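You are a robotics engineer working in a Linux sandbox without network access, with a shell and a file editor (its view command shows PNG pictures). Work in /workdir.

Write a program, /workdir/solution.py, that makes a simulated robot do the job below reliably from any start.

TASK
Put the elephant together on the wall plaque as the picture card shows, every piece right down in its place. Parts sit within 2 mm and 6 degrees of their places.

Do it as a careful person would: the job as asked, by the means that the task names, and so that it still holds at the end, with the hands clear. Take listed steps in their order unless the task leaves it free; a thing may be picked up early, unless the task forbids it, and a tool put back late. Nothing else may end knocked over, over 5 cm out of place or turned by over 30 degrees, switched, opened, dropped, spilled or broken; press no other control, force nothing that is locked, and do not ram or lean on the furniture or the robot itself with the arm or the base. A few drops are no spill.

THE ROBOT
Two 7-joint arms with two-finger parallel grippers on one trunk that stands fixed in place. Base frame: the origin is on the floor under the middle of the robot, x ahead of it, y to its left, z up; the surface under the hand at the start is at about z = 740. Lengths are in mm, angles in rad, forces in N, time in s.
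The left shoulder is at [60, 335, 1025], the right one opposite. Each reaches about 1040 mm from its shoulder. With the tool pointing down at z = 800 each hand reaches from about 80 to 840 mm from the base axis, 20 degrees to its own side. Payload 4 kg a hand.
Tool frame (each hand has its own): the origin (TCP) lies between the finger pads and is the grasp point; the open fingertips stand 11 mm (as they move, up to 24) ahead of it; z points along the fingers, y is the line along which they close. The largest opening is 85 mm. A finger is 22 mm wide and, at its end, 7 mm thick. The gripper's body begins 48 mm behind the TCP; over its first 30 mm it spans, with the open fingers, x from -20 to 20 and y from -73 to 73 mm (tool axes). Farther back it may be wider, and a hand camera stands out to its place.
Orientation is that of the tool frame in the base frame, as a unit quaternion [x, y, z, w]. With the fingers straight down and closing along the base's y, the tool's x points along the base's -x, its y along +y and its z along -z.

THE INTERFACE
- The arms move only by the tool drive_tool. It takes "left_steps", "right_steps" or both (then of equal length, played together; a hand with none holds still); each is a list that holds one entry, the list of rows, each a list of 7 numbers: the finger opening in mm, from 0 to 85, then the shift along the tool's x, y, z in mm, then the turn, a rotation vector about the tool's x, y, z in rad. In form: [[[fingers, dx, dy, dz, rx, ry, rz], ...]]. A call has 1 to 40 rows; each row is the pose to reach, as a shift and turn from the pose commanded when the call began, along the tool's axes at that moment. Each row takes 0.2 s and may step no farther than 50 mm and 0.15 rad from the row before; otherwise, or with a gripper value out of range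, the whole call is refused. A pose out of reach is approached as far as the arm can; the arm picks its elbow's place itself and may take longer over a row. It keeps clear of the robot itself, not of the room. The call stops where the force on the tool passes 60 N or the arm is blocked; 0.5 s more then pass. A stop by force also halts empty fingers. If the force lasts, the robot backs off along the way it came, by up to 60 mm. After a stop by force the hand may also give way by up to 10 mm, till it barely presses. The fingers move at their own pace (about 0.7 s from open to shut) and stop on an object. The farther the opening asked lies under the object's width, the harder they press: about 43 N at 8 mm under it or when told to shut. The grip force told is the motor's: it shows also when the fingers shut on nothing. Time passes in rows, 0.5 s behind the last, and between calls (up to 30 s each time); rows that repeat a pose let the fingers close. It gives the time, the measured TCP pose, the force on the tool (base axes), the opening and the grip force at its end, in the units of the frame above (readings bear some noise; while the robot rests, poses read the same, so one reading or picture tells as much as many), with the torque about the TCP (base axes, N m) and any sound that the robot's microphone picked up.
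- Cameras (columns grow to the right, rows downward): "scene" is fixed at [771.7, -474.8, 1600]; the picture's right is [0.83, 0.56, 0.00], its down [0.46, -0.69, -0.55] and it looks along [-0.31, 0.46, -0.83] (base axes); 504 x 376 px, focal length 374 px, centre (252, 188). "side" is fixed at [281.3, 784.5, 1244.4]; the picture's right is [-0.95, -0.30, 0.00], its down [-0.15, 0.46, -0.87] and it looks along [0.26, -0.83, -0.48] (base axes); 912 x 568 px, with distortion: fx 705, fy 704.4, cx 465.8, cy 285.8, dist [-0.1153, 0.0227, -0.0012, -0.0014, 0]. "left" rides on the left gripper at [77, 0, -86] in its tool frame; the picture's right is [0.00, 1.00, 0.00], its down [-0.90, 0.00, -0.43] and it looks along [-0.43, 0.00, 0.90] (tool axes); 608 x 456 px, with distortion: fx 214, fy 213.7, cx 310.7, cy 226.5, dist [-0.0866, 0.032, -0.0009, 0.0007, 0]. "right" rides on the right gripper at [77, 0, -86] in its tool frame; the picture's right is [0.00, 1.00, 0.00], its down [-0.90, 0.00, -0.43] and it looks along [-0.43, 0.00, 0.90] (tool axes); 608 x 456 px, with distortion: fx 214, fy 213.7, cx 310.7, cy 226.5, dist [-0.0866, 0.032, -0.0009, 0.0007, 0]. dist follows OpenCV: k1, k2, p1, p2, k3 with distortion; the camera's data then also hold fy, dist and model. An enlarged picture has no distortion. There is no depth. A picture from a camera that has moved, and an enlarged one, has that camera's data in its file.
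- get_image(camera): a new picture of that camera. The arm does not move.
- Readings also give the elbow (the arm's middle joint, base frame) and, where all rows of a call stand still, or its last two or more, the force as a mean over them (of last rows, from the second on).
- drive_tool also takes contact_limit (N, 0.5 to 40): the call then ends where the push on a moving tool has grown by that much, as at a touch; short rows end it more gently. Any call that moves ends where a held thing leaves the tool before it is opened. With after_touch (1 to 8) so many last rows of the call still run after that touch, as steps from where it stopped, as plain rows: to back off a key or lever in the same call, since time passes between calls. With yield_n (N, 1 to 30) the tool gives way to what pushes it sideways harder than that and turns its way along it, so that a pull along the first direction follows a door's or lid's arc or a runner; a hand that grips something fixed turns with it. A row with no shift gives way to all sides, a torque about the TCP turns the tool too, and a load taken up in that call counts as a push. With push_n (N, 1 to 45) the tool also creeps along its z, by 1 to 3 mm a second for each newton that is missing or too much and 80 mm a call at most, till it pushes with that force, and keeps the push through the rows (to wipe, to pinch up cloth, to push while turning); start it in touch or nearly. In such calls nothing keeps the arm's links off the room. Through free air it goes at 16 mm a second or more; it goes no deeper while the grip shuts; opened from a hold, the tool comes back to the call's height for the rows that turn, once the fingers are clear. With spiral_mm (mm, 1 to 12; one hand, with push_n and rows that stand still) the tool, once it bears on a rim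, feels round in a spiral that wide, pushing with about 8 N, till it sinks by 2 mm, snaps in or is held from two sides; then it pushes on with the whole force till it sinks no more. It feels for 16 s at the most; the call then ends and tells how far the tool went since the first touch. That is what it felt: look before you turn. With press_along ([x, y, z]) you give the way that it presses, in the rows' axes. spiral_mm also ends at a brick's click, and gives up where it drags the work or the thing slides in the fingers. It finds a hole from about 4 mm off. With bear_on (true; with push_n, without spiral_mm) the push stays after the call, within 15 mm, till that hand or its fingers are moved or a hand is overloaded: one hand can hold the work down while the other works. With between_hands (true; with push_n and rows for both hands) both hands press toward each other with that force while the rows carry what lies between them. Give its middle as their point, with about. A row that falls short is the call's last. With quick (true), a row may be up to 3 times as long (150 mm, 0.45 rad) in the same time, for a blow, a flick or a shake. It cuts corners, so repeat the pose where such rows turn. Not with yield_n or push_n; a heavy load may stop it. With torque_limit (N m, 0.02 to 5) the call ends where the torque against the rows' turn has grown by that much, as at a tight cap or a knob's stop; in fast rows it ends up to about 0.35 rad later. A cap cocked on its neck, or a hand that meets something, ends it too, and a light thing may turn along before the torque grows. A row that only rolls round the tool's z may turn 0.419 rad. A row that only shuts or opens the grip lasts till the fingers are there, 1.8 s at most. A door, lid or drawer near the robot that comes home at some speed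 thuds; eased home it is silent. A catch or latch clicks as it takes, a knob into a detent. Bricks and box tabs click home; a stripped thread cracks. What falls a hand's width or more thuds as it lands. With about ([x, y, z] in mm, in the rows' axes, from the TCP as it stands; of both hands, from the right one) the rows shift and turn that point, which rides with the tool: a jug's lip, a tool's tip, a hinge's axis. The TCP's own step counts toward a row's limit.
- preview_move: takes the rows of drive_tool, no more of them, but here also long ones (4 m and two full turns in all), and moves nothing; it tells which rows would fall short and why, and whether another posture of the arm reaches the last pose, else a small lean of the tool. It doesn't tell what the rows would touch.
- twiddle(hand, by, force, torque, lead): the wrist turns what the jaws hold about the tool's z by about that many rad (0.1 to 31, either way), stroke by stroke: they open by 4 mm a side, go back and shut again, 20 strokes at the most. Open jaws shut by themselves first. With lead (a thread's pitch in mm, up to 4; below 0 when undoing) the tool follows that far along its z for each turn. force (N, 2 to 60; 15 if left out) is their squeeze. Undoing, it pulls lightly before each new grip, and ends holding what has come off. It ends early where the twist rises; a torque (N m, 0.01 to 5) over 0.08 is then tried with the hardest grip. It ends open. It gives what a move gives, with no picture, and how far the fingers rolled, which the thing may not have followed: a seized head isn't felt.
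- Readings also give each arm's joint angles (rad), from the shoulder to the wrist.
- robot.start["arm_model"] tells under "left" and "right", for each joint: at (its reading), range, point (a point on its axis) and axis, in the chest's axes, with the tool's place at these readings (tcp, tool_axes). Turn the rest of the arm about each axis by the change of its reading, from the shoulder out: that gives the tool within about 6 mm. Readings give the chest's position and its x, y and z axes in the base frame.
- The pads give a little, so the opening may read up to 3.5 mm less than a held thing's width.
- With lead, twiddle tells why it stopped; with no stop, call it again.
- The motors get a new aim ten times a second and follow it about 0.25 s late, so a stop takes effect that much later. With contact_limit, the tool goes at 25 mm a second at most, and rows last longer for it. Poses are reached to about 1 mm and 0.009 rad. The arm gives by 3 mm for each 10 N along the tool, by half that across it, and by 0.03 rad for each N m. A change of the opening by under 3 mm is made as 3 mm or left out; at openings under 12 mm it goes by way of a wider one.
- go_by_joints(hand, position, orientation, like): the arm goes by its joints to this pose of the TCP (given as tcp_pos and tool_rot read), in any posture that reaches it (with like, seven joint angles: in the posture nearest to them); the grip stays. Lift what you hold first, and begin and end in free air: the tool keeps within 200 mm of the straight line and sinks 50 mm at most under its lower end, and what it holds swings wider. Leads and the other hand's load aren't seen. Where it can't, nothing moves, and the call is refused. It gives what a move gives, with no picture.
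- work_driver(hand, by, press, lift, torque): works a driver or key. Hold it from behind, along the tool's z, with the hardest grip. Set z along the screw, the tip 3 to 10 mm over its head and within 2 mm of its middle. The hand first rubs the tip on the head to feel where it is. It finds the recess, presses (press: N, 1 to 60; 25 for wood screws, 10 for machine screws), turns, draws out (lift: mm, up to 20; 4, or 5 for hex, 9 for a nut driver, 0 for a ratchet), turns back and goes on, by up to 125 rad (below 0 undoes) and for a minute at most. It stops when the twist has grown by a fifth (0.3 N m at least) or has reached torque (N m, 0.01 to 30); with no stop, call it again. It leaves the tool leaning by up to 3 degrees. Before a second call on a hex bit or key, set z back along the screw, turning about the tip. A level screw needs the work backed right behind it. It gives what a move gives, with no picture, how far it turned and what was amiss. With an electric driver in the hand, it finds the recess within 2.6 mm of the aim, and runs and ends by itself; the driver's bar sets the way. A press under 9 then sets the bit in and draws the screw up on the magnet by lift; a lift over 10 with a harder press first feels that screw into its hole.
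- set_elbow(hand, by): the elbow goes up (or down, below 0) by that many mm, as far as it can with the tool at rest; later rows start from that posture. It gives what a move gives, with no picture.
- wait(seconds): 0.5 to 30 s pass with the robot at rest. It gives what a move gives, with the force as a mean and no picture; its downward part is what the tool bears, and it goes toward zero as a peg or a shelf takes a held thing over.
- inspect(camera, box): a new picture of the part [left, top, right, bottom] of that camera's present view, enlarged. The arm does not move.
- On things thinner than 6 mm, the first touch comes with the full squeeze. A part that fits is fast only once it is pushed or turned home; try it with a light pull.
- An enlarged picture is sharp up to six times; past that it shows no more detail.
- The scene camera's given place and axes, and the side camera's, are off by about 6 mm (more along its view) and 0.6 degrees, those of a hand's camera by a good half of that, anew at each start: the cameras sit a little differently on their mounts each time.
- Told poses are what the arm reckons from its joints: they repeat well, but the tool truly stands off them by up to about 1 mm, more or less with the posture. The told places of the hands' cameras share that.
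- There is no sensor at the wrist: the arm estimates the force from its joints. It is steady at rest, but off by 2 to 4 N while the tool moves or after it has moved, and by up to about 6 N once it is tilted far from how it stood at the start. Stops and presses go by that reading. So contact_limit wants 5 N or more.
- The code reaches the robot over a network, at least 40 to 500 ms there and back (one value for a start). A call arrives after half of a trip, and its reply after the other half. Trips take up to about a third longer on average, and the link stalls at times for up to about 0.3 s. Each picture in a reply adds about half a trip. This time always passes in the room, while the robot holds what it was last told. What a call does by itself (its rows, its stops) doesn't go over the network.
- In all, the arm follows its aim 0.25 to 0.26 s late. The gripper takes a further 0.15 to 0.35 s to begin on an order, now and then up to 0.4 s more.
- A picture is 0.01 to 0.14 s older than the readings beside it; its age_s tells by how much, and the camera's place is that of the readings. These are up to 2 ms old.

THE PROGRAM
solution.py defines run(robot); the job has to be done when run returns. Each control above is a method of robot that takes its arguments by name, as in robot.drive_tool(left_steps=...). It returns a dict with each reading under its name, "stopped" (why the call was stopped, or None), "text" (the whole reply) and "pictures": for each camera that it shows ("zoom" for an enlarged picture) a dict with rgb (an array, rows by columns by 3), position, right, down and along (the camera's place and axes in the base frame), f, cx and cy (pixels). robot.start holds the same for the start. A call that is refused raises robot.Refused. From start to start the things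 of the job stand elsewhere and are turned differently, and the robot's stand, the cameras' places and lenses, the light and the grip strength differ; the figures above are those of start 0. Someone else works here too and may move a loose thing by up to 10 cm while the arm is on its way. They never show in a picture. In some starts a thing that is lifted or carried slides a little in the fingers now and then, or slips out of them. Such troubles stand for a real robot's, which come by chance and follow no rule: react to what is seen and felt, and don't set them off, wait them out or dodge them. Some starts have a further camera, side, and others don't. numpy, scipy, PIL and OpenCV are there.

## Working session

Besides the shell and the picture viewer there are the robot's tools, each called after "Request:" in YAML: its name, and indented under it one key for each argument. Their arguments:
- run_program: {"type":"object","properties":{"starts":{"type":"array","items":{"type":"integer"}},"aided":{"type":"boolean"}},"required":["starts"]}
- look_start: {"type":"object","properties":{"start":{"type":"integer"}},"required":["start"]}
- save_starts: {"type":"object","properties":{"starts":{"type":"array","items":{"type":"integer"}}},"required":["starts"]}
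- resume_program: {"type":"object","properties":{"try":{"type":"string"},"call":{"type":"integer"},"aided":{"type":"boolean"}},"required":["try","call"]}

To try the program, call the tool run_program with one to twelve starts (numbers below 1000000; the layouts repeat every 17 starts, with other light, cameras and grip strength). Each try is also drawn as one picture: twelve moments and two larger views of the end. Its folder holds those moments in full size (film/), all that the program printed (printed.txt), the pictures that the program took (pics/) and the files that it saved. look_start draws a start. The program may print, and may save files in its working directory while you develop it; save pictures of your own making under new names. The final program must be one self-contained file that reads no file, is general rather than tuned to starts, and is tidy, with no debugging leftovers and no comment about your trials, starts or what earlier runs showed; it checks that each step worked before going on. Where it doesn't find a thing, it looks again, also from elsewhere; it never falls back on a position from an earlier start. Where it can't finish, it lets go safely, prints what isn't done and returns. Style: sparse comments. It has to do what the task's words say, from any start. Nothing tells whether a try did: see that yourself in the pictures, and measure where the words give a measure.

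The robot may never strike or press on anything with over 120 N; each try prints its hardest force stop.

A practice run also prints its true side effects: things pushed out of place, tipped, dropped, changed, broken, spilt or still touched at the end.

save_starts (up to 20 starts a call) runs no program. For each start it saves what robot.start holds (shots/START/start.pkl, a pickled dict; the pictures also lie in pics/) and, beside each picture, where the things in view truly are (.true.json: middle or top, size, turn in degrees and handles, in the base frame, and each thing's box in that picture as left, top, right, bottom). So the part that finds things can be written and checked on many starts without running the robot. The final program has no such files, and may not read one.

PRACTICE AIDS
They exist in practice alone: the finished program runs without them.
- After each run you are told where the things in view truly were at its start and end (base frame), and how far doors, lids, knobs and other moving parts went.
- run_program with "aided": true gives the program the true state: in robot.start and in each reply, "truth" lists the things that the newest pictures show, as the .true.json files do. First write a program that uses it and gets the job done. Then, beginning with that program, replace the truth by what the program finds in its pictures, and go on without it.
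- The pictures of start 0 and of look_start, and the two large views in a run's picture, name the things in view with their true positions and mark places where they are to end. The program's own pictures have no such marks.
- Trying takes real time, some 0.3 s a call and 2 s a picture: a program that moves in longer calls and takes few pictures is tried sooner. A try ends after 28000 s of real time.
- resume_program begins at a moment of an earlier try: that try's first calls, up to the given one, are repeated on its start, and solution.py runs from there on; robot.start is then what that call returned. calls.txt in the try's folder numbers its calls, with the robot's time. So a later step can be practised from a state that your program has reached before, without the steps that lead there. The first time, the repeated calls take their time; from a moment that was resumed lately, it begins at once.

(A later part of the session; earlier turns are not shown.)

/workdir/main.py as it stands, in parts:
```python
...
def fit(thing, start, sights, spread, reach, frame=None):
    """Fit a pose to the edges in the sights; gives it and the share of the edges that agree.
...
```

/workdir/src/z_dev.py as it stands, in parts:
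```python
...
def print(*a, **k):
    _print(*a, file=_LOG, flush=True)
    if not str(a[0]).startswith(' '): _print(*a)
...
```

```bash
cd /workdir; sed -n 351,700p src/e_job.py
```

```text
                yield T

    def can_seat_from(self, piece, T, relief):
        return any(self.to_seat(piece, pick.arm, np.linalg.inv(pick.grasp.tool), pick.grasp.width,
                                T @ pick.grasp.tool, relief) is not None
                   for pick in self.picks(piece, T, relief))

    def routes(self, piece, relief, to_seat):
        """Where to take a piece, in order of merit, as functions that give a tool pose or None."""
        def seat(*hold):
            return self.to_seat(piece, *hold, relief)

        def board(arm, grip, width, attitude, suits):
            poses = self.on_board(piece, arm, grip, width, attitude, relief, spots[arm])
            return next((T @ np.linalg.inv(grip) for T in poses if suits(T)), None)

        def face_up(arm, grip, width, now, anywhere=False):
            if abs(grip[1, 2]) > 0.9:
                # Held by its faces, it is leant over till it will settle on its back.
                leaning = tool_pose((0, 0, 0), 0) @ pose(turn=(-LEAN * grip[1, 2], 0, 0)) @ grip
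                return board(arm, grip, width, leaning, lambda T: True)
            return board(arm, grip, width, levelled(now @ grip),
                         lambda T: anywhere or self.can_seat_from(piece, T, relief))

        def on_side(arm, grip, width, now):
            down = unit(grip[2, :3] * (1, 1, 0))
            return board(arm, grip, width, pose(turn=np.array([UP, np.cross(UP, down), -down])),
                         lambda T: tilt(piece.pose) > 2.3
                         or T[:3, 2] @ unit(arm.shoulder - T[:3, 3]) > 0.8)

        if to_seat:
            yield seat
        spots = self.free_spots(piece, relief)
        yield face_up
        if tilt(piece.pose) > 0.8:
            yield on_side
        if not to_seat:
            yield lambda *hold: face_up(*hold, anywhere=True)

    def plan(self, piece, refused):
        relief = self.relief(piece)
        picks = [pick for pick in self.picks(piece, piece.pose, relief)
                 if (pick.arm, id(pick.grasp)) not in refused]
        for route, pick in itertools.product(self.routes(piece, relief, self.ready(piece)), picks):
            tool = piece.pose @ pick.grasp.tool
            target = route(pick.arm, np.linalg.inv(pick.grasp.tool), pick.grasp.width, tool)
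            if target is not None:
                return pick, target
        return None, None

    # -------- handling a piece

    def size_up(self, piece, arm, like):
        """Measure the piece from close above, or from both sides if it has toppled."""
        centre, radius = piece.centre(), np.abs(piece.outline).max() + 18
        toppled = tilt(piece.pose) > 0.5
        axis = unit(piece.pose[:3, 2] * (1, 1, 0) + (0, 0.01, 0))
        views = [self.look_at(arm, centre, radius, 175 * UP + aside * axis, like)
                 for aside in ((-100, 100) if toppled else [0])]
        last = piece.pose
        piece.pose, share = self.resting_pose(piece, last, views)
        if share < GOOD_FIT or toppled or piece.round:
            piece.pose = None
            self.spot_pieces(views, [piece], toppled)
        if piece.pose is None:
            piece.pose = last
            raise Setback("it is not where it was")
        return views[-1]

    def fetch(self, piece):
        """Pick the piece up; gives the arm that holds it."""
        refused, top, looker = set(), None, None
        for _ in range(20):
            pick, target = self.plan(piece, refused)
            if pick is None and looker is None:
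                looker = self.nearest_arm(piece.centre())
                top = self.size_up(piece, looker, None)
                continue
            if pick is None:
                break
            arm, tool = pick.arm, piece.pose @ pick.grasp.tool
            if arm is not looker:
                top, looker = self.size_up(piece, arm, tool), arm
                continue
            if not arm.can_follow([lifted(tool, 45), tool, lifted(tool, 45), lifted(target, 40), target]):
                refused.add((arm, id(pick.grasp)))
                continue
            self.travel(arm, tool, pick.opening)
            T, share = self.resting_pose(piece, piece.pose,
                                         [top, arm.look(apply(piece.pose, piece.points))])
            if share < GOOD_FIT:
                self.misses[id(pick.grasp)] += 1
                raise Setback("it is not where it was")
            piece.pose = T
            for again in self.picks(piece, T, self.relief(piece)):
                if again.grasp is pick.grasp and again.arm is arm:
                    self.misses[id(pick.grasp)] += 1
                    self.take(piece, again)
                    self.misses[id(pick.grasp)] -= 1
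                    return arm
            refused.add((arm, id(pick.grasp)))
        raise Setback("there is no way to take it")

    def take(self, piece, pick):
        arm, grasp = pick.arm, pick.grasp
        tool = piece.pose @ grasp.tool
        approach = unit(UP - tool[2, 1] * tool[:3, 1])
        arm.opening = pick.opening
        arm.move(pose(22 * approach) @ tool)
        left = arm.lower(tool)
        if left > 4:
            raise Setback("something is in the fingers' way")
        if arm.reply["stopped"]:
            arm.move(lifted(arm.tool, 1.0))
        arm.set_fingers(grasp.width - 9, 5)
        if abs(arm.reading("opening") - grasp.width) > 5.5:
            raise Setback("the fingers did not close on it")
        arm.held, arm.width = piece, grasp.width
        arm.grip = np.linalg.inv(arm.tool) @ piece.pose
        self.rise(arm)
        self.see_grip(arm, True)

    def see_grip(self, arm, fresh=False):
        """Measure how the held piece sits in the fingers, where it may have slid."""
        piece = arm.held
        sights = [self.sight(arm.look(apply(piece.pose, piece.points)), piece)]
        pads = arm.tool @ pose((fingertip(arm.width) - 4) * UP)
        if fresh:
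            T, share = fit(piece, piece.pose, sights, (1, 2, 0.4, 0.015, 0.015, 0.1), 3.5, pads)
        else:
            T, share = fit(piece, piece.pose, sights, (0.3, 0.3, 0.2, 0.003, 0.005, 0.01), 1.5, pads)
        if share < 0.8:
            slides = [pads @ pose(shift) @ np.linalg.inv(pads) @ piece.pose
                      for shift in grid((0, -4, 4), [0], (0, -4, 4))]
            slid, slid_share = max((fit(piece, start, sights, (4, 1, 4, 0.02, 0.06, 0.05), 4.0, pads)
                                    for start in slides), key=lambda result: result[1])
            if slid_share > share + 0.2:
                T, share = slid, slid_share
        if share < GOOD_FIT - 0.1:
            raise Setback("it does not sit in the fingers as it should")
        piece.pose, arm.grip = T, np.linalg.inv(arm.tool) @ T

    def let_go(self, arm):
        arm.held = None
        arm.set_fingers(arm.width + 6)
        if abs(arm.tool[2, 1]) > 0.5:
            arm.move(arm.tool @ pose(-35 * UP), step=10.0)
        self.rise(arm)

    def anchored(self, view):
        """A view in the plaque's frame, which keeps the arm's errors out of a measurement."""
        if not self.track_plaque(view):
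            raise Setback("the plaque is not where it was")
        return view.moved(np.linalg.inv(self.plaque.pose))

    def insert(self, arm):
        """Lower the held piece into its place; False if the hand cannot do that with this grip."""
        piece, close = arm.held, False
        for _ in range(6):
            target = self.to_seat(piece, arm, arm.grip, arm.width, arm.tool, self.relief(piece))
            if target is None:
                break
            if not close:
                self.travel(arm, target)
            elif arm.lower(lifted(target, piece.entry + 4), force=10.0) < 4:
                arm.move(lifted(target, piece.entry + 4))
            else:
                raise Setback("something lies on its place")
            self.anchored(arm.look(patch(piece.centre(self.goal(piece)), 110), 0))
            self.see_grip(arm)
            was, close = target, True
            target = self.to_seat(piece, arm, arm.grip, arm.width, was, self.relief(piece))
            if target is None or np.linalg.norm(arm.tool[:3, 3] - target[:3, 3]) > piece.entry + 7:
                continue
            arm.lower(lifted(target, piece.entry + 2), lifted(target, -3))
            if arm.tool[2, 3] - target[2, 3] > 0.8:
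                arm.press(15)
            if arm.tool[2, 3] - target[2, 3] < 2.0:
                return True
            arm.move(lifted(arm.tool, piece.entry + 4))
        return False

    def seat_in(self, piece, anchored_views):
        """The piece's pose if the views show it right down in its place, or else None."""
        views = [view.moved(self.plaque.pose) for view in anchored_views]
        goal = self.goal(piece)
        T, share = fit(piece, goal, self.sights(piece, goal, views),
                       (0.8, 0.8, 0.6, 1e-4, 1e-4, 0.03), 2.0)
        if share < 0.9:
            free, free_share = self.resting_pose(piece, piece.pose, views)
            if free_share > share + 0.1:
                T, share = free, free_share
        x, y, z, _, _, yaw = twist(np.linalg.inv(goal) @ T)
        if (share > GOOD_FIT and math.hypot(x, y) < 1.9 and z < 1.5 and tilt(T) < 0.05
                and (piece.round or abs(yaw) < 0.08)):
            return levelled(T, goal[2, 3])
        return None

    def check_seat(self, piece, arm):
        """Look at a placed piece from two sides, and from others while it seems out of place."""
        centre = piece.centre(self.goal(piece))
        views = [self.anchored(arm.look(patch(centre, 85), 0))]
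        for offset in ((0, 0, 165), (-70, 60, 165), (-70, -60, 165)):
            views.append(self.anchored(self.look_at(arm, centre, 85, np.array(offset))))
            T = self.seat_in(piece, views[-2:])
            if T is not None:
                piece.pose, piece.seated = T, True
                return
        raise Setback("it is not right down in its place")

    @staticmethod
    def laid_flat(piece):
        """Where a piece comes to rest that leans on the edge of its back."""
        cloud = apply(piece.pose, piece.points)
        edge = pose(cloud[cloud[:, 2].argmin()])
        fall = pose(turn=-tilt(piece.pose) * unit(np.cross(UP, piece.pose[:3, 2])))
        return edge @ fall @ np.linalg.inv(edge) @ piece.pose

    def put_aside(self, arm):
        piece = arm.held
        for route in self.routes(piece, self.relief(piece), False):
            target = route(arm, arm.grip, arm.width, arm.tool)
            if target is not None:
                self.travel(arm, target)
                arm.lower(lifted(target, -8))
                self.let_go(arm)
                if abs(target[2, 1]) > 0.5:
                    piece.pose = self.laid_flat(piece)
                return
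        raise Setback("there is no place to set it down")

    def handle(self, piece):
        """Move the piece once: into its place, or else to where it can be taken better."""
        arm = self.fetch(piece)
        if self.ready(piece) and self.insert(arm):
            self.let_go(arm)
            self.check_seat(piece, arm)
        else:
            self.put_aside(arm)

    def free_hand(self):
        """Set down whatever the working hand holds, and draw the hand back."""
        arm = self.active
        if arm.held:
            with contextlib.suppress(Setback):
                self.put_aside(arm)
        if arm.held:
            with contextlib.suppress(Setback):
                arm.lower(lifted(arm.tool, -130))
            arm.held = None
        if arm.opening < 85:
            arm.set_fingers(max(arm.opening, arm.reading("opening") + 8))
        self.rise(arm)

    # -------- the whole job

    def place(self, piece):
        moved, in_doubt = piece, piece.pose is None
        for _ in range(ATTEMPTS):
            try:
                if in_doubt:
                    self.free_hand()
                    self.search(None if moved.pose is None else moved.centre())
                    in_doubt = False
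                if piece.pose is None:
                    print(f"The {piece.name} cannot be found.")
                    return
                moved = (self.in_the_way(piece) + [piece])[0]
                self.handle(moved)
                if piece.seated:
                    return
            except (Setback, self.robot.Refused) as setback:
                print(f"{moved.name}: {setback}; looking again")
                in_doubt = True
        self.free_hand()

    def review(self):
        """Check that the uppermost pieces still sit; True if the elephant is whole."""
        self.look_for_plaque()
        arm, centre = self.active, self.plaque.pose[:3, 3]
        views = [self.anchored(self.look_at(arm, centre, 130, np.array([-50, y, 230])))
                 for y in (-70, 70)]
        covered = [piece.base for piece in self.pieces if piece.seated]
        for piece in self.pieces:
            if piece.seated and piece not in covered and self.seat_in(piece, views) is None:
                try:
                    self.check_seat(piece, arm)
                except Setback as setback:
                    print(f"{piece.name}: {setback}")
                    piece.pose, piece.seated = None, False
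        return all(piece.seated for piece in self.pieces)

    def assemble(self):
        self.park(self.arms[1])
        self.active = self.arms[0]
        self.find_plaque(self.arms[0])
        self.board = self.plaque.pose
        for arm in self.arms:
            if not self.calibrate(arm):
                self.find_plaque(arm)
                if not self.calibrate(arm):
                    raise Setback("the plaque is not seen well")
        for _ in range(ROUNDS):
            for piece in self.pieces:
                if not piece.seated and (piece.base is None or piece.base.seated):
                    self.place(piece)
            if self.review():
                return

    def withdraw(self):
        if self.active and self.board is not None:
            self.free_hand()
            self.park(self.active)


def run(robot):
    job = Job(robot)
    for stage in (job.assemble, job.withdraw):
        try:
            stage()
        except (Setback, robot.Refused) as trouble:
            print(f"Stopped early: {trouble}")
    left = [piece.name for piece in job.pieces if not piece.seated]
    print("Not in place: " + ", ".join(left) if left else "The elephant is together.")
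```

```bash
cd /workdir; cat brief.py ov.py colstat.py | head -90; ls runs; ls runs/012_start15 | head -30; cat runs/012_start15/printed.txt | head -40
```

```text
import sys,re
# brief.py dir pattern [before] [nth...]: condensed lines ahead of the nth line matching pattern
d,pat=sys.argv[1:3]; n=int(sys.argv[3]) if len(sys.argv)>3 else 14; which=[int(a) for a in sys.argv[4:]] or [0]
out=[]; pend=None
for l in open(d+'/log.txt').read().split('\n'):
    if l.startswith('   fit'): pend=re.sub(r' d \[.*','',l); continue
    if l.startswith('   cand') or (l.startswith(' spot_pieces') and '[' not in l): pend=None if l.startswith(' spot') else pend; continue
    if pend and not l.startswith(' spot'): out.append(pend)
    pend=None
    if l.startswith('  c') and re.search(r'move<(travel|rise)',l) and 'stopped' not in l: continue
    if l.startswith('   pic'): continue
    if l.startswith(' spot'): l=' spot '+'; '.join(x for x in l[13:].split('; ') if '[' in x)
    l=l.replace('every row is in reach','ok').replace(' hand would fall short:','').replace('(1 is at the shoulder)','')
    if not out or out[-1]!=l: out.append(l)
idx=[i for i,l in enumerate(out) if re.search(pat,l)]
for w in which:
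    if w<len(idx): print('\n'.join(l[:175] for l in out[max(0,idx[w]-n):idx[w]+1])); print('-----')
import sys,cv2,numpy as np
# ov.py dir n1 n2 ... -> v/ov.png
d=sys.argv[1]; tiles=[]
for n in sys.argv[2:]:
    im=cv2.imread(f'{d}/fit{int(n):03d}.jpg')
    tiles+=[im[:,k:k+608] for k in range(0,im.shape[1],608)]
c=3 if len(tiles)>4 else 2
while len(tiles)%c: tiles.append(tiles[0]*0)
cv2.imwrite('/workdir/v/ov.png',np.vstack([np.hstack(tiles[i:i+c]) for i in range(0,len(tiles),c)]))
import sys,glob,pickle
exec(open('main.py').read())
P=elephant(); S={k:[] for k in ('orange','orange wall','red','red wall','yellow','yellow wall','green','green wall','teal','pocket','board','table')}
def load(f):
    s=pickle.load(open(f,'rb')); rgb=cv2.GaussianBlur(cv2.imdecode(s['rgb'],1).astype(np.float32),(0,0),.7)
    return s,View(rgb,s['focal'],s['centre'],s['camera'],s['tool'],s['opening'])
rng=np.random.default_rng(0)
for d in sys.argv[1:]:
  for f in sorted(glob.glob(d+'/view*.pkl'))[9:]:
    s,v=load(f)
    if s['board'] is None: continue
    poses={p.name:(s['tool']@s['grip'] if s['held']==p.name else s['pieces'][p.name][0]) for p in P}
    if any(T is None for T in poses.values()): continue
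    g=v.gripper_mask(); sil={}
    for p in P:
        m=v.blank(); p.draw(m,v,poses[p.name]); sil[p.name]=m
    def take(k,m):
        px=v.rgb[m>0]
        if len(px)>20: S[k].append(px[rng.integers(0,len(px),20)])
    allp=np.max(list(sil.values()),0)
    for p in P:
        T=poses[p.name]; sc=v.scale(T[:3,3])
        if sc<2.3 or not (s['pieces'][p.name][1] or s['held']==p.name): continue
        top=v.blank(); fill(top,v.project(apply(T,at_height(p.outline,p.height))))
        hide=g.copy()
        for o in P:
            if o is not p and poses[o.name][2,3]>T[2,3]-1: hide|=sil[o.name]
        wall=(1-grow(1-sil[p.name],sc*1.2))&(1-grow(top,sc*1.2))&(1-grow(hide,sc*2))
        if s['held']==p.name or p.base: take(p.colour+' wall',wall)
        for k,m in p.paint: fill(top,v.project(apply(T,at_height(m,p.height))),0)
        for m in p.pegs: fill(top,v.project(apply(T,at_height(m,p.height))),0); fill(top,v.project(apply(T,at_height(m,p.height+9))),0)
        take(p.colour,(1-grow(1-top,sc*(0.8 if p.round else 2.5)))&(1-grow(hide,sc*2)))
    free=1-grow(allp|g,8); pl=s['plaque']
    m=v.blank(); fill(m,v.project(apply(pl,at_height(np.array([(-60,-65),(-30,-65),(-30,-20),(-60,-20)]),0)))); take('teal',m&free)
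    m=v.blank(); fill(m,v.project(apply(pl,at_height(circle((23,16),20),-6)))); take('pocket',m&free)
    for x in(-1,1):
        m=v.blank(); fill(m,v.project(apply(s['board'],at_height(np.array([(150*x,-90),(320*x,-90),(320*x,190),(150*x,190)]),-12)))); take('board',m&free)
    m=v.blank(); fill(m,v.project(apply(s['board'],at_height(np.array([(-300,-130),(300,-130),(300,-200),(-300,-200)]),-20)))); take('table',m&free)
S={k:np.vstack(v) for k,v in S.items() if v}; pickle.dump(S,open('colstat.pkl','wb'))
COL={'orange':(255,120,0),'orange wall':(150,70,0),'red':(255,0,60),'red wall':(130,0,60),'yellow':(220,200,0),'yellow wall':(140,130,0),'green':(0,220,0),'green wall':(0,110,0),'teal':(0,150,200),'pocket':(200,0,220),'board':(120,120,120),'table':(0,0,255)}
ims=[]
for lo,hi in((0,70),(70,215),(215,256)):
    im=np.full((620,620,3),255,np.uint8)
    for t in np.arange(-1,2.1,.25):
        c=(0,0,0) if t==0 else (215,215,215); q=int(200+t*200); cv2.line(im,(q,0),(q,619),c); q=int(470-t*200); cv2.line(im,(0,q),(619,q),c)
    for k,px in S.items():
        px=px[(px.max(1)>=lo)&(px.max(1)<hi)][:4000]; l=np.log(px+8); a,b=l[:,0]-l[:,1],l[:,1]-l[:,2]
        im[(470-b*200).astype(int).clip(0,619),(200+a*200).astype(int).clip(0,619)]=COL[k]
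    cv2.putText(im,f'{lo}-{hi}',(5,20),0,.6,(0,0,0)); ims.append(im)
cv2.imwrite('v/col.png',np.hstack(ims)[...,::-1])
for k,px in S.items(): print(k,len(px),{c:round(float(has_colour(px,c).mean()),3) for c in('orange','red','yellow','green','teal')})
002_start1
003_start1
004_start1
005_start1
006_start1
008_start1
009_start1
010_start0
010_start1
010_start2
010_start3
010_start4
010_start5
011_start1
011_start13
011_start15
011_start6
011_start7
011_start8
012_start10
012_start11
012_start12
012_start15
012_start8
012_start9
calls.txt
film
film.png
fit001.jpg
fit002.jpg
fit003.jpg
fit004.jpg
fit005.jpg
fit006.jpg
fit007.jpg
fit008.jpg
fit009.jpg
fit010.jpg
fit011.jpg
fit012.jpg
fit013.jpg
fit014.jpg
fit015.jpg
fit016.jpg
fit017.jpg
fit018.jpg
fit019.jpg
fit020.jpg
fit021.jpg
fit022.jpg
fit023.jpg
fit024.jpg
fit025.jpg
fit026.jpg
fit027.jpg
DROPPED ear [796. 317. 798.]
DROP failed the arm was stopped on its way
DROPPED tail [679.  95. 760.]
GO 94
tail: it slipped out of the fingers; looking again
tail: it is not where it was; looking again
tail: it is not where it was; looking again
tail: it is not where it was; looking again
tail: it is not where it was; looking again
tail: it is not where it was; looking again
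body: there is no way to take it; looking again
hind leg: there is no way to take it; looking again
ear: there is no way to take it; looking again
Not in place: tail
calls 584 pics 176 cpu 654.94552273
```

```bash
cd /workdir; python3 brief.py runs/012_start15 "not where it was" 16 0 1; ls runs/012_start15 | grep -v -E "fit|view"; cat summ.py
```

```text
 plan tail left cost 1.6 gcost 0 w 13.6 open 36 pitch 0 target [645. -52. 787.] cpu 0.0
   preview ok
   fit213 resting_pose tail pics [30, 31] share 0.86 -> [679.9 223.3 748.8] yaw 7.3 tilt 0.0
  c128 t249.3 left move<take n4  at [681.4 224.2 803. ] miss [ 0.   0.2 -0.3] [-0.2  0.3  0.2] w2.2 j7 1.1 o36/35.9 F[-1.1, 1.3, 1.2] hardest press of base, trunk or arm so fa
  c129 t251.3 left lower<take n7 [7.0] at [681.6 224.7 781.1] miss [ 0.2  0.7 -0.2] [-0.2  0.3  0.2] w2.2 j7 1.1 o36/35.9 F[2.6, 1.5, 2.2] hardest press of base, trunk or arm 
  c130 t253.3 left set_fingers<take n5  at [681.  224.2 781.3] miss [-0.5 -0.   0.1] [ 0.2 -0.1 -0.3] w2.2 j7 1.1 o5/13.3 F[1.8, 0.4, 0.5] hardest press of base, trunk or arm 
   fit214 see_grip tail pics [32] share 0.83 -> [680.4 223.  793.6] yaw 7.0 tilt 0.2
  c133 t259.1 left move<travel n18  at [645.7 -51.6 824.8] miss [ 0.2 -0.2 -1. ] [-0.1 -0.3 -0.2] w0.9 j7 2.2 o5/3.5 F[0.0, 1.0, 0.8] hardest press of base, trunk or arm so fa
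tail: it slipped out of the fingers; looking again
  c134 t260.8 left set_fingers<free_hand n3  at [645.7 -51.3 824.5] miss [ 0.   0.3 -0.3] [-0.   0.1  0. ] w0.9 j7 2.2 o12/11.7 F[-0.1, 0.1, 1.2] hardest press of base, trunk 
 spot hind leg: [ 633.7 -139.1  748.3] yaw -16.9 tilt 0.0
 spot body: [585.8 254.3 748.3] yaw -70.7 tilt 10.2; front leg: [660.7 372.8 747.6] yaw -159.1 tilt 0.0; ear: [831.4 335.3 748.4] yaw 101.0 tilt 0.0
 spot trunk: [ 599.8 -217.4  746.7] yaw -115.7 tilt 0.0; head: [ 535.3 -171.   747.4] yaw -140.5 tilt 0.0; saddle cloth: [ 684.9 -235.9  740.4] yaw -55.2 tilt 0.0
 spot tail: [638.9 -42.7 773. ] yaw 145.1 tilt 112.0
 spot mirror boss: [ 792.6 -272.2  747.4] yaw -0.0 tilt 0.0 cpu 0.9
 plan tail none cpu 0.0
tail: it is not where it was; looking again
-----
  c133 t259.1 left move<travel n18  at [645.7 -51.6 824.8] miss [ 0.2 -0.2 -1. ] [-0.1 -0.3 -0.2] w0.9 j7 2.2 o5/3.5 F[0.0, 1.0, 0.8] hardest press of base, trunk or arm so fa
tail: it slipped out of the fingers; looking again
  c134 t260.8 left set_fingers<free_hand n3  at [645.7 -51.3 824.5] miss [ 0.   0.3 -0.3] [-0.   0.1  0. ] w0.9 j7 2.2 o12/11.7 F[-0.1, 0.1, 1.2] hardest press of base, trunk 
 spot hind leg: [ 633.7 -139.1  748.3] yaw -16.9 tilt 0.0
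 spot body: [585.8 254.3 748.3] yaw -70.7 tilt 10.2; front leg: [660.7 372.8 747.6] yaw -159.1 tilt 0.0; ear: [831.4 335.3 748.4] yaw 101.0 tilt 0.0
 spot trunk: [ 599.8 -217.4  746.7] yaw -115.7 tilt 0.0; head: [ 535.3 -171.   747.4] yaw -140.5 tilt 0.0; saddle cloth: [ 684.9 -235.9  740.4] yaw -55.2 tilt 0.0
 spot tail: [638.9 -42.7 773. ] yaw 145.1 tilt 112.0
 spot mirror boss: [ 792.6 -272.2  747.4] yaw -0.0 tilt 0.0 cpu 0.9
 plan tail none cpu 0.0
tail: it is not where it was; looking again
 spot hind leg: [ 632.7 -138.7  748.1] yaw -17.0 tilt 0.0
 spot body: [585.5 254.4 747.8] yaw -70.0 tilt 0.0; front leg: [660.7 372.8 748. ] yaw -159.1 tilt 0.0; ear: [831.4 335.2 748.6] yaw 101.0 tilt 0.0
 spot trunk: [ 599.3 -217.7  745.9] yaw -115.8 tilt 0.0; head: [ 535.4 -171.3  747.4] yaw -139.6 tilt 0.0; saddle cloth: [ 684.8 -236.1  740.5] yaw -55.4 tilt 0.0
 spot tail: [637.5 -39.9 777.6] yaw 145.4 tilt 109.3
 spot mirror boss: [ 792.7 -272.5  746.2] yaw -0.0 tilt 0.0 cpu 0.8
 plan tail none cpu 0.4
tail: it is not where it was; looking again
-----
calls.txt
film
film.png
log.txt
pics
printed.txt
solution.py
import os,sys,re,glob,numpy as np
for d in sys.argv[1:]:
    L=open(d+('/log.txt' if os.path.exists(d+'/log.txt') else '/printed.txt')).read().split('\n'); print('==',d)
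    out=[]; dz=''; low=[]
    for l in L:
        m=re.match(r'  c(\d+) t\S+ (\w+) (\w+)<insert .* miss \[(.*?)\]',l)
        if m and m.group(3) in('lower','press'):
            v=np.array(m.group(4).split(),float); dz+=f" {m.group(3)[0]}{v[2]-(3 if m.group(3)=='lower' else 0):.1f}"; hand=m.group(2)[0]
        m=re.match(r'   fit(\d+) (\w+) (.*?) pics .* share (\S+)',l)
        if m: last=m.group(4); lastn=m.group(1)
        m=re.match(r' seat_in (.*?) seated (\w+) rel \[(.*?)\] \[(.*?)\]',l)
        if m:
            v=np.array(m.group(3).split(),float); r=np.array(m.group(4).split(),float)
            out.append(f"{m.group(1)[:6]}({hand}{dz}|{last}|{np.hypot(*v[:2]):.1f},{r[2]:.1f}){'' if m.group(2)=='True' else ' NO fit'+lastn}"); dz=''
        if l and not l.startswith(' '): out.append(f'\n  [{lastn}] '+l+'\n')
    print(' '.join(out))
```

```bash
cd /workdir; grep -n -A45 "plan tail none" runs/012_start15/log.txt | head -60 | cut -c1-200; ls runs/012_start15/view* 2>/dev/null | wc -l; ls runs/012_start15/pics | wc -l
```

```text
609: plan tail none cpu 0.0
610-  c147 t299.0 right move<travel n9  at [593.8 -30.4 859.6] miss [-0.3 -0.1  1. ] [-0.2  0.1 -0. ] w2.3 j7 0.7 o85/85.0 F[-0.7, -1.5, -0.5] hardest press of base, trunk or arm so far: 52 N stops so
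611-   pic38 right f 935 eye [613.  42. 940.] call 148
612-  c149 t301.7 right move<travel n9  at [ 632.4 -188.4  845.4] miss [-0.2  0.1  0.4] [ 0.   0.1 -0.1] w2.5 j7 0.6 o85/85.0 F[-0.3, -1.9, 0.7] hardest press of base, trunk or arm so far: 52 N stops 
613-   pic39 right f 616 eye [ 673. -148.  940.] call 150
614-   fit350 resting_pose tail pics [38, 39] share 0.83 -> [639.5 -41.7 771.6] yaw 145.4 tilt 114.2 d [ 1.24  1.37 -0.24] [ 1.4   2.71 -2.1 ]
615-   fit351 resting_pose tail pics [38, 39] share 0.83 -> [639.5 -41.7 771.6] yaw 145.4 tilt 114.2 d [-0.  0.  0.] [-0.  0.  0.]
616-   cand tail True [(0.86, [646.0, -60.0], 66), (0.86, [643.0, -61.0], 66), (0.86, [646.0, -59.0], 66), (0.84, [648.0, -61.0], 66), (0.83, [643.0, -57.0], 40), (0.8, [641.0, -49.0], 180), (0.8, [64
617-   fit354 resting_pose tail pics [38, 39] share 0.47 -> [644.3 -56.4 765.1] yaw 68.4 tilt 66.7 d [7.66 0.62 0.89] [ -1.33   0.64 -16.61]
618-   fit355 resting_pose tail pics [38, 39] share 0.45 -> [644.3 -56.5 765.2] yaw 68.3 tilt 66.7 d [-0.05  0.01 -0.01] [ 0.02 -0.01 -0.02]
619-   fit358 resting_pose tail pics [38, 39] share 0.10 -> [644.  -58.2 767.9] yaw -107.3 tilt 55.6 d [-4.55 -1.14  0.47] [-3.66  9.68 10.09]
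620-   fit359 resting_pose tail pics [38, 39] share 0.09 -> [644.  -58.2 767.9] yaw -107.4 tilt 55.7 d [-0.02  0.01 -0.02] [ 0.11 -0.1  -0.03]
621-   fit362 resting_pose tail pics [38, 39] share 0.45 -> [644.3 -56.4 765.1] yaw 68.3 tilt 66.7 d [4.47 3.25 0.61] [-1.44  0.27 13.37]
622-   fit363 resting_pose tail pics [38, 39] share 0.46 -> [644.3 -56.5 765.1] yaw 68.4 tilt 66.7 d [-0.05  0.01 -0.01] [ 0.01 -0.01  0.01]
623-   fit366 resting_pose tail pics [38, 39] share 0.16 -> [643.8 -57.7 767.1] yaw -107.5 tilt 55.4 d [-10.29  -3.48   0.58] [ -1.04  10.57 -20.04]
624-   fit367 resting_pose tail pics [38, 39] share 0.16 -> [643.8 -57.7 767.1] yaw -107.6 tilt 55.5 d [-0.01 -0.01 -0.02] [ 0.12 -0.09 -0.06]
625-   fit370 resting_pose tail pics [38, 39] share 0.12 -> [644.2 -58.6 768.7] yaw -111.2 tilt 56.2 d [ 1.04  1.7  -1.27] [  7.96 -14.01   7.75]
626-   fit371 resting_pose tail pics [38, 39] share 0.13 -> [643.9 -59.  769.2] yaw -113.0 tilt 56.0 d [ 0.64 -0.09  0.1 ] [-0.24  0.04 -1.44]
627-   fit374 resting_pose tail pics [38, 39] share 0.16 -> [642.9 -48.6 774.4] yaw -48.2 tilt 160.8 d [ 0.7  -1.75  3.17] [ -5.09 -18.56 -12.17]
628-   fit375 resting_pose tail pics [38, 39] share 0.26 -> [642.5 -47.6 773.7] yaw -45.8 tilt 157.2 d [-0.76 -0.39  0.97] [-2.51 -3.2  -2.54]
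629-   fit378 resting_pose tail pics [38, 39] share 0.50 -> [644.2 -56.4 765. ] yaw 68.6 tilt 66.6 d [ 2.28  1.1  -2.59] [ -4.89  26.13 -15.96]
630-   fit379 resting_pose tail pics [38, 39] share 0.49 -> [644.2 -56.4 765. ] yaw 68.6 tilt 66.6 d [-0.02 -0.   -0.  ] [ 0.01  0.03 -0.01]
631-   fit382 resting_pose tail pics [38, 39] share 0.13 -> [641.3 -51.6 774.8] yaw 128.3 tilt 168.3 d [-1.1  -0.36  2.83] [-8.09  8.53 -7.7 ]
632-   fit383 resting_pose tail pics [38, 39] share 0.34 -> [641.5 -52.2 773.7] yaw 130.2 tilt 166.3 d [-0.76 -0.34  0.99] [-2.87 -0.57 -2.  ]
633-   fit384 resting_pose tail pics [38, 39] share 0.25 -> [641.6 -50.6 774.9] yaw 124.1 tilt 180.0 d [ 0.14 -0.63 -1.  ] [-0.    0.    5.38]
634-   fit387 resting_pose tail pics [38, 39] share 0.16 -> [644.  -58.9 769.2] yaw -112.2 tilt 56.0 d [-1.76 -1.28 -1.78] [ 14.89 -13.05 -12.79]
635-   fit388 resting_pose tail pics [38, 39] share 0.19 -> [644.  -59.1 769.5] yaw -112.1 tilt 56.1 d [0.36 0.14 0.04] [-0.02 -0.08  0.11]
636-   fit391 resting_pose tail pics [38, 39] share 0.37 -> [644.2 -56.3 764.9] yaw 67.7 tilt 66.9 d [5.28 2.51 2.53] [  8.16 -21.69  12.74]
637-   fit392 resting_pose tail pics [38, 39] share 0.44 -> [644.3 -56.4 765. ] yaw 70.2 tilt 66.6 d [-0.01 -0.08 -0.03] [-0.04 -0.3   1.24]
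638- spot_pieces tail: - cpu 5.0
639-tail: it is not where it was; looking again
640-  c151 t308.5 right move<rise n4  at [ 632.3 -188.4  845.3] miss [-0.1  0.  -0.1] [ 0.  -0.1  0. ] w2.5 j7 0.6 o85/85.0 F[-0.1, -1.9, 0.7] hardest press of base, trunk or arm so far: 52 N stops so
641-  c152 t311.2 right move<travel n9  at [613.5 -12.9 951. ] miss [-0.7  0.2  0.4] [-0.2  0.1  0.1] w2.5 j7 0.6 o85/85.0 F[-1.2, -0.8, -0.6] hardest press of base, trunk or arm so far: 52 N stops so
642-   pic40 right f 344 eye [ 643.   36. 1045.] call 153
643-   fit393 track_plaque plaque pics [40] share 0.77 -> [640.   40.  759.9] yaw -90.2 tilt 0.0 d [-1.22 -0.8  -0.58] [-0.04 -0.   -0.28]
644-   cand tail False [(0.66, [621.0, -55.0], 0), (0.63, [570.0, 263.0], 0), (0.57, [636.0, -139.0], 0)]
645-   fit394 resting_pose tail pics [40] share 0.25 -> [617.8 -50.5 758.7] yaw -100.9 tilt 9.2 d [-4.07 -3.21 -1.24] [ -8.17   4.22 -10.64]
646-   fit395 resting_pose tail pics [40] share 0.30 -> [619.2 -51.9 759.8] yaw -97.9 tilt 18.7 d [1.08 1.42 1.42] [-6.12  8.11  4.7 ]
647-   fit396 resting_pose tail pics [40] share 0.23 -> [568.2 245.7 745.6] yaw -171.3 tilt 1.2 d [10.3  14.12 -2.86] [ -1.21  -0.28 -21.32]
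648-   fit397 resting_pose tail pics [40] share 0.26 -> [569.1 243.5 744.8] yaw -170.8 tilt 1.3 d [-0.57  2.29 -0.77] [2.46 0.65 0.55]
649-   fit398 resting_pose tail pics [40] share 0.26 -> [569.3 243.4 744.6] yaw -170.6 tilt 0.0 d [-0.11  0.36 -0.22] [ 0.   -0.    0.21]
650-   cand trunk False [(0.79, [583.0, 232.0], 0), (0.62, [634.0, -55.0], 0), (0.47, [635.0, -143.0], 0)]
651-   fit399 resting_pose trunk pics [40] share 0.33 -> [584.7 226.  750.9] yaw 24.3 tilt 9.3 d [-0.68 -6.01  2.47] [-9.24 -0.37  0.3 ]
652-   fit400 resting_pose trunk pics [40] share 0.35 -> [585.4 224.7 751.4] yaw 24.6 tilt 12.4 d [ 0.06 -1.54  0.17] [-3.14 -0.6   0.17]
653-   fit401 resting_pose trunk pics [40] share 0.34 -> [584.  227.5 753.5] yaw 23.7 tilt 0.0 d [0.01 1.35 2.3 ] [-0.    0.   -0.81]
654-   fit402 resting_pose trunk pics [40] share 0.17 -> [634.3 -56.4 760. ] yaw -77.7 tilt 0.2 d [ 0.99 -0.31  0.08] [0.2  0.07 0.26]
--
844: plan tail none cpu 0.4
845-  c164 t350.0 right move<travel n9  at [592.9 -27.9 863.8] miss [ 0.6 -0.   0.2] [0.  0.2 0.2] w2.3 j7 0.7 o85/85.0 F[-0.2, -2.1, 1.2] hardest press of base, trunk or arm so far: 52 N stops so far
846-   pic45 right f 935 eye [612.  44. 945.] call 165
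847-  c166 t352.7 right move<travel n9  at [ 632.6 -185.9  849.7] miss [ 0.3 -0.4 -0.3] [-0.1 -0.1 -0.3] w2.5 j7 0.6 o85/85.0 F[-0.7, 0.2, 1.3] hardest press of base, trunk or arm so far: 52 N stops s
848-   pic46 right f 612 eye [ 673. -145.  944.] call 167
849-   fit539 resting_pose tail pics [45, 46] share 0.88 -> [639.5 -41.9 771.7] yaw 145.2 tilt 114.4 d [4.33 2.37 4.33] [ 1.09  5.58 -3.86]
850-   fit540 resting_pose tail pics [45, 46] share 0.88 -> [639.5 -41.9 771.7] yaw 145.2 tilt 114.4 d [0. 0. 0.] [ 0.  0. -0.]
851-   cand tail True [(0.88, [643.0, -60.0], 66), (0.88, [646.0, -60.0], 66), (0.88, [645.0, -59.0], 66), (0.84, [649.0, -62.0], 66), (0.83, [642.0, -57.0], 40), (0.81, [643.0, -49.0], 180), (0.8, [6
852-   fit543 resting_pose tail pics [45, 46] share 0.10 -> [644.3 -58.3 768.3] yaw -108.6 tilt 57.7 d [-3.72 -0.14  0.41] [-2.96  7.63 10.3 ]
853-   fit544 resting_pose tail pics [45, 46] share 0.10 -> [644.1 -58.6 768.6] yaw -109.8 tilt 58.0 d [ 0.36 -0.05  0.  ] [ 0.04 -0.22 -0.67]
854-   fit547 resting_pose tail pics [45, 46] share 0.44 -> [644.2 -56.7 765. ] yaw 69.5 tilt 65.9 d [6.97 0.53 0.62] [ -0.8   -0.1  -16.39]
855-   fit548 resting_pose tail pics [45, 46] share 0.42 -> [644.2 -56.7 765. ] yaw 69.6 tilt 65.8 d [-0.06  0.   -0.02] [ 0.05 -0.06  0.04]
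856-   fit551 resting_pose tail pics [45, 46] share 0.43 -> [644.2 -56.7 765. ] yaw 69.5 tilt 65.8 d [3.95 2.87 0.39] [-0.67 -0.34 13.61]
176
360
```

```bash
cd /workdir; python3 ov.py runs/012_start15 351 355
```

```text
(no output)
```

View /workdir/v/ov.png

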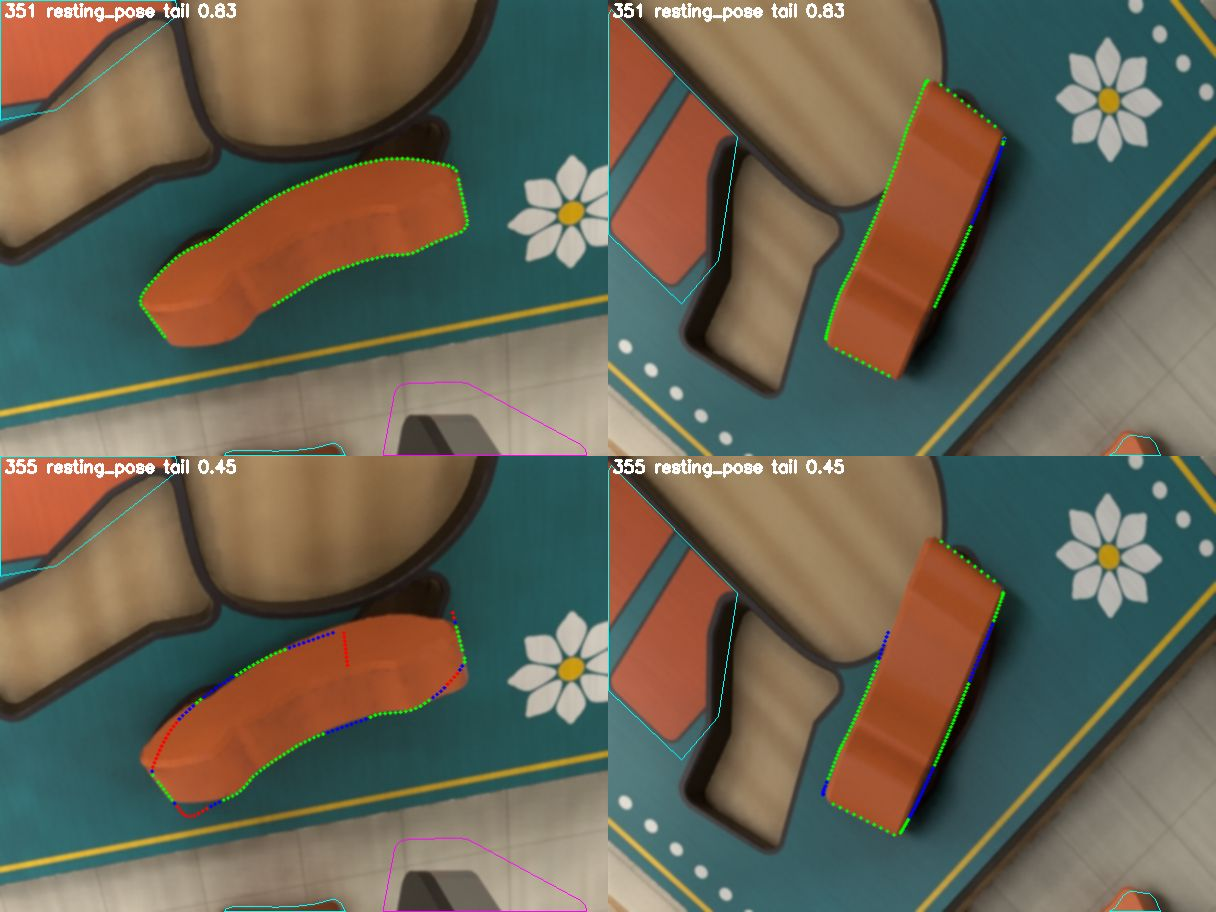

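```bash
cd /workdir; cat > shares.py <<'E'
import sys,re,collections,numpy as np
S=collections.defaultdict(list)
for d in sys.argv[1:]:
    last=None
    for l in open(d+'/log.txt'):
        m=re.match(r'   fit(\d+) (\w+) (.*?) pics \[(.*?)\] share (\S+)',l)
        if m:
            last=m
            if m.group(2)=='see_grip': S['grip',m.group(3)].append(float(m.group(5)))
        elif l.startswith(' plan') and last: S['top',last.group(3)].append(float(last.group(5))); last=None
        elif 'move<take' in l and last: S['hover',last.group(3)].append(float(last.group(5))); last=None
        elif l.startswith(' seat_in') and last: S['seat',last.group(3)].append(float(last.group(5))); last=None
        elif l.startswith((' spot','  c')): last=None
for k in sorted(S):
    if k[1]!='plaque': v=np.sort(S[k]); print(k,len(v),v[:4],'med',np.median(v))
E
python3 shares.py runs/011_*; python3 brief.py runs/012_start9 "did not close" 12 0;  python3 brief.py runs/012_start12 "did not close" 12 0
```

```text
('grip', 'body') 21 [0.11 0.86 0.89 0.89] med 0.98
('grip', 'ear') 18 [0.89 0.96 0.96 0.97] med 0.98
('grip', 'front leg') 18 [0.93 0.94 0.97 0.99] med 1.0
('grip', 'head') 18 [0.83 0.95 0.95 0.95] med 0.975
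('grip', 'hind leg') 18 [0.89 0.9  0.9  0.9 ] med 0.95
('grip', 'mirror boss') 20 [0.56 0.69 0.71 0.73] med 0.83
('grip', 'saddle cloth') 18 [0.08 0.93 0.97 0.97] med 1.0
('grip', 'tail') 16 [0.77 0.78 0.79 0.81] med 0.85
('grip', 'trunk') 19 [0.52 0.55 0.56 0.85] med 0.97
('hover', 'body') 8 [0.59 0.91 0.91 0.96] med 0.965
('hover', 'ear') 6 [0.86 0.9  0.92 0.93] med 0.925
('hover', 'front leg') 6 [0.82 0.94 0.95 1.  ] med 0.975
('hover', 'head') 6 [0.31 0.69 0.97 0.98] med 0.975
('hover', 'hind leg') 6 [0.85 0.91 0.91 0.95] med 0.9299999999999999
('hover', 'mirror boss') 11 [0.64 0.64 0.76 0.8 ] med 0.81
('hover', 'saddle cloth') 6 [0.98 0.99 0.99 1.  ] med 0.995
('hover', 'tail') 10 [0.53 0.73 0.75 0.78] med 0.82
('hover', 'trunk') 8 [0.76 0.87 0.87 0.9 ] med 0.915
('seat', 'body') 5 [0.97 0.98 0.99 0.99] med 0.99
('seat', 'ear') 16 [0.51 0.6  0.6  0.62] med 0.79
('seat', 'front leg') 14 [0.77 0.77 0.92 0.93] med 0.975
('seat', 'head') 6 [0.86 0.92 0.93 0.94] med 0.935
('seat', 'hind leg') 14 [0.83 0.84 0.85 0.86] med 0.915
('seat', 'mirror boss') 14 [0.42 0.53 0.57 0.59] med 0.66
('seat', 'saddle cloth') 5 [0.99 1.   1.   1.  ] med 1.0
('seat', 'tail') 10 [0.8  0.8  0.83 0.85] med 0.865
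('seat', 'trunk') 14 [0.86 0.88 0.9  0.91] med 0.92
('top', 'body') 8 [0.83 1.   1.   1.  ] med 1.0
('top', 'ear') 6 [1. 1. 1. 1.] med 1.0
('top', 'front leg') 6 [0.99 1.   1.   1.  ] med 1.0
('top', 'head') 6 [0.56 1.   1.   1.  ] med 1.0
('top', 'hind leg') 6 [1. 1. 1. 1.] med 1.0
('top', 'mirror boss') 30 [0.65 0.65 0.66 0.66] med 0.76
('top', 'saddle cloth') 6 [1. 1. 1. 1.] med 1.0
('top', 'tail') 28 [0.43 0.47 0.49 0.49] med 0.96
('top', 'trunk') 13 [0.91 0.93 0.93 0.94] med 0.95
 spot head: [ 509.8 -168.7  748.2] yaw -175.9 tilt 0.0; saddle cloth: [ 660.  -293.4  742.4] yaw -135.1 tilt 0.0; mirror boss: [ 685.1 -210.2  749.1] yaw 141.9 tilt 89.0 cpu 3
 spot hind leg: [623.4  17.9 766.3] yaw 95.8 tilt 43.6 cpu 7.0
 spot front leg: [598.1 374.  747.3] yaw 25.6 tilt 0.0 cpu 4.5
 plan tail left cost 2.6 gcost 0 w 13.6 open 36 pitch 0 target [594. -51. 785.] cpu 0.0
   preview ok
   fit918 resting_pose tail pics [46] share 0.78 -> [595.  189.  760.8] yaw 160.1 tilt 90.0
 plan tail left cost 5.5 gcost 2 w 17.0 open 39 pitch 90 target [ 572. -130.  778.] cpu 0.3
   preview ok
   fit923 resting_pose tail pics [46, 47] share 0.63 -> [595.8 188.2 758.9] yaw 160.3 tilt 90.0
  c171 t389.7 left move<take n4  at [594.8 197.1 807. ] miss [-0.5 -0.3  0.5] [ 0.   0.1 -0.1] w3.0 j7 0.1 o39/39.3 F[0.6, 0.1, 1.3]
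  c172 t391.6 left lower<take n7 [7.0] at [595.6 197.5 783.9] miss [ 0.3  0.1 -0.6] [ 0.   0.1 -0.1] w3.0 j7 0.1 o39/39.3 F[2.2, 0.6, 1.7]
  c173 t393.8 left set_fingers<take n5  at [595.8 197.3 785.6] miss [ 0.4 -0.1  1.2] [ 0.   0.1 -0.1] w3.0 j7 0.1 o8/8.8 F[1.4, 0.7, 4.8]
tail: the fingers did not close on it; looking again
-----
 spot body: [551.1 244.4 749.3] yaw 167.0 tilt 0.0
 spot trunk: [ 592.9 -290.9  744.2] yaw -65.0 tilt 0.0; saddle cloth: [ 728.4 -335.8  743.8] yaw -3.5 tilt 0.0; mirror boss: [ 776.7 -248.8  751.3] yaw -0.0 tilt 9.2 cpu 2.1
 spot hind leg: [ 641.5 -199.2  763.8] yaw 142.5 tilt 180.0 cpu 3.6
 plan tail left cost 6.1 gcost 1.5 w 13.6 open 22 pitch 0 target [620. 172. 784.] cpu 0.0
   preview ok
   fit1068 resting_pose tail pics [57] share 0.81 -> [659.4 127.5 760.4] yaw 164.5 tilt 90.0
 plan tail left cost 6.6 gcost 2 w 17.0 open 25 pitch 90 target [601. 174. 779.] cpu 0.0
   preview ok
   fit1073 resting_pose tail pics [57, 58] share 0.70 -> [660.1 127.5 759.4] yaw 164.4 tilt 90.0
  c198 t510.5 left move<take n4  at [658.3 136.7 807. ] miss [-0.7  0.1 -0. ] [ 0. -0.  0.] w3.2 j7 -0.1 o25/25.1 F[-2.1, 0.9, -0.4]
  c199 t512.8 left lower<take n7 [7.0] at [658.5 136.7 785.4] miss [-0.5  0.1  0.4] [ 0. -0.  0.] w3.2 j7 -0.1 o25/25.1 F[-1.5, 1.0, -0.3]
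  c200 t515.0 left set_fingers<take n5  at [658.6 136.6 785.9] miss [-0.3 -0.   0.8] [0.  0.1 0. ] w3.2 j7 -0.1 o8/8.9 F[-1.8, -0.7, 0.4]
tail: the fingers did not close on it; looking again
-----
```

```bash
cd /workdir; python3 ov.py runs/012_start9 923; cp v/ov.png v/a.png; python3 ov.py runs/012_start12 1073; python3 -c "
import cv2,numpy as np
cv2.imwrite('v/ov.png',np.vstack([cv2.imread('v/a.png'),cv2.imread('v/ov.png')]))"; grep -E "^(tail|trunk|tuft)|\"tail|\"tuft" -A3 src/shapes.txt | head -20; python3 brief.py runs/012_start9 "spot tail" 0 1 2 3 4;  python3 brief.py runs/012_start12 "spot.*tail" 0 1 2 3 4
```

```text
    "tail": """
        73.7,32.7 72.9,32.2 72.2,31.4 71.9,30.5 71.8,29.5 73.7,24.9 75.1,20.3 75.9,19 78.7,16.3
        81.1,12.5 84.1,6.4 85.3,2.6 87.1,-7.8 87.7,-10.2 86.9,-15.1 87,-16.9 87.5,-18.5
        88.7,-20.7 89.9,-22.6 93.5,-26.5 95.9,-28.2 97,-28.3 97.9,-28.2 98.8,-27.7 99.5,-26.9
--
    "tuft": """
        88.1,-7.9 88.5,-10.6 87.6,-16 88.2,-18.8 94.2,-26.4 96.4,-27.5 98.2,-27.5 99.7,-24.9
        100.6,-18 100.4,-14.3 98.3,-8.1""",
    "cap": """
 spot tail: [605.4 180.7 764. ] yaw -179.4 tilt 57.1; hind leg: [623.4  18.  765.7] yaw 95.3 tilt 44.2 cpu 11.4
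-----
 spot tail: [601.2 204.6 756.3] yaw 160.3 tilt 90.0 cpu 4.9
-----
 spot tail: [597.7 195.3 748.6] yaw -133.6 tilt 15.0; trunk: [612.7  40.  757.8] yaw 107.8 tilt 0.0
-----
 spot tail: [601.2 181.2 764.1] yaw -175.6 tilt 56.2; hind leg: [623.3  18.  766.9] yaw 95.6 tilt 43.5 cpu 12.6
-----
 spot tail: [661.4 134.7 744.7] yaw -128.0 tilt 26.8; head: [ 540.8 -191.6  748.1] yaw -38.0 tilt 0.0
-----
 spot tail: [661.2 134.3 747.8] yaw -127.9 tilt 21.0
-----
 spot tail: [661.1 133.4 746.6] yaw -126.9 tilt 29.4; head: [ 540.8 -191.5  748.1] yaw -38.0 tilt 0.0
-----
 spot tail: [664.1 144.  757.2] yaw 164.3 tilt 90.0 cpu 4.9
-----
```

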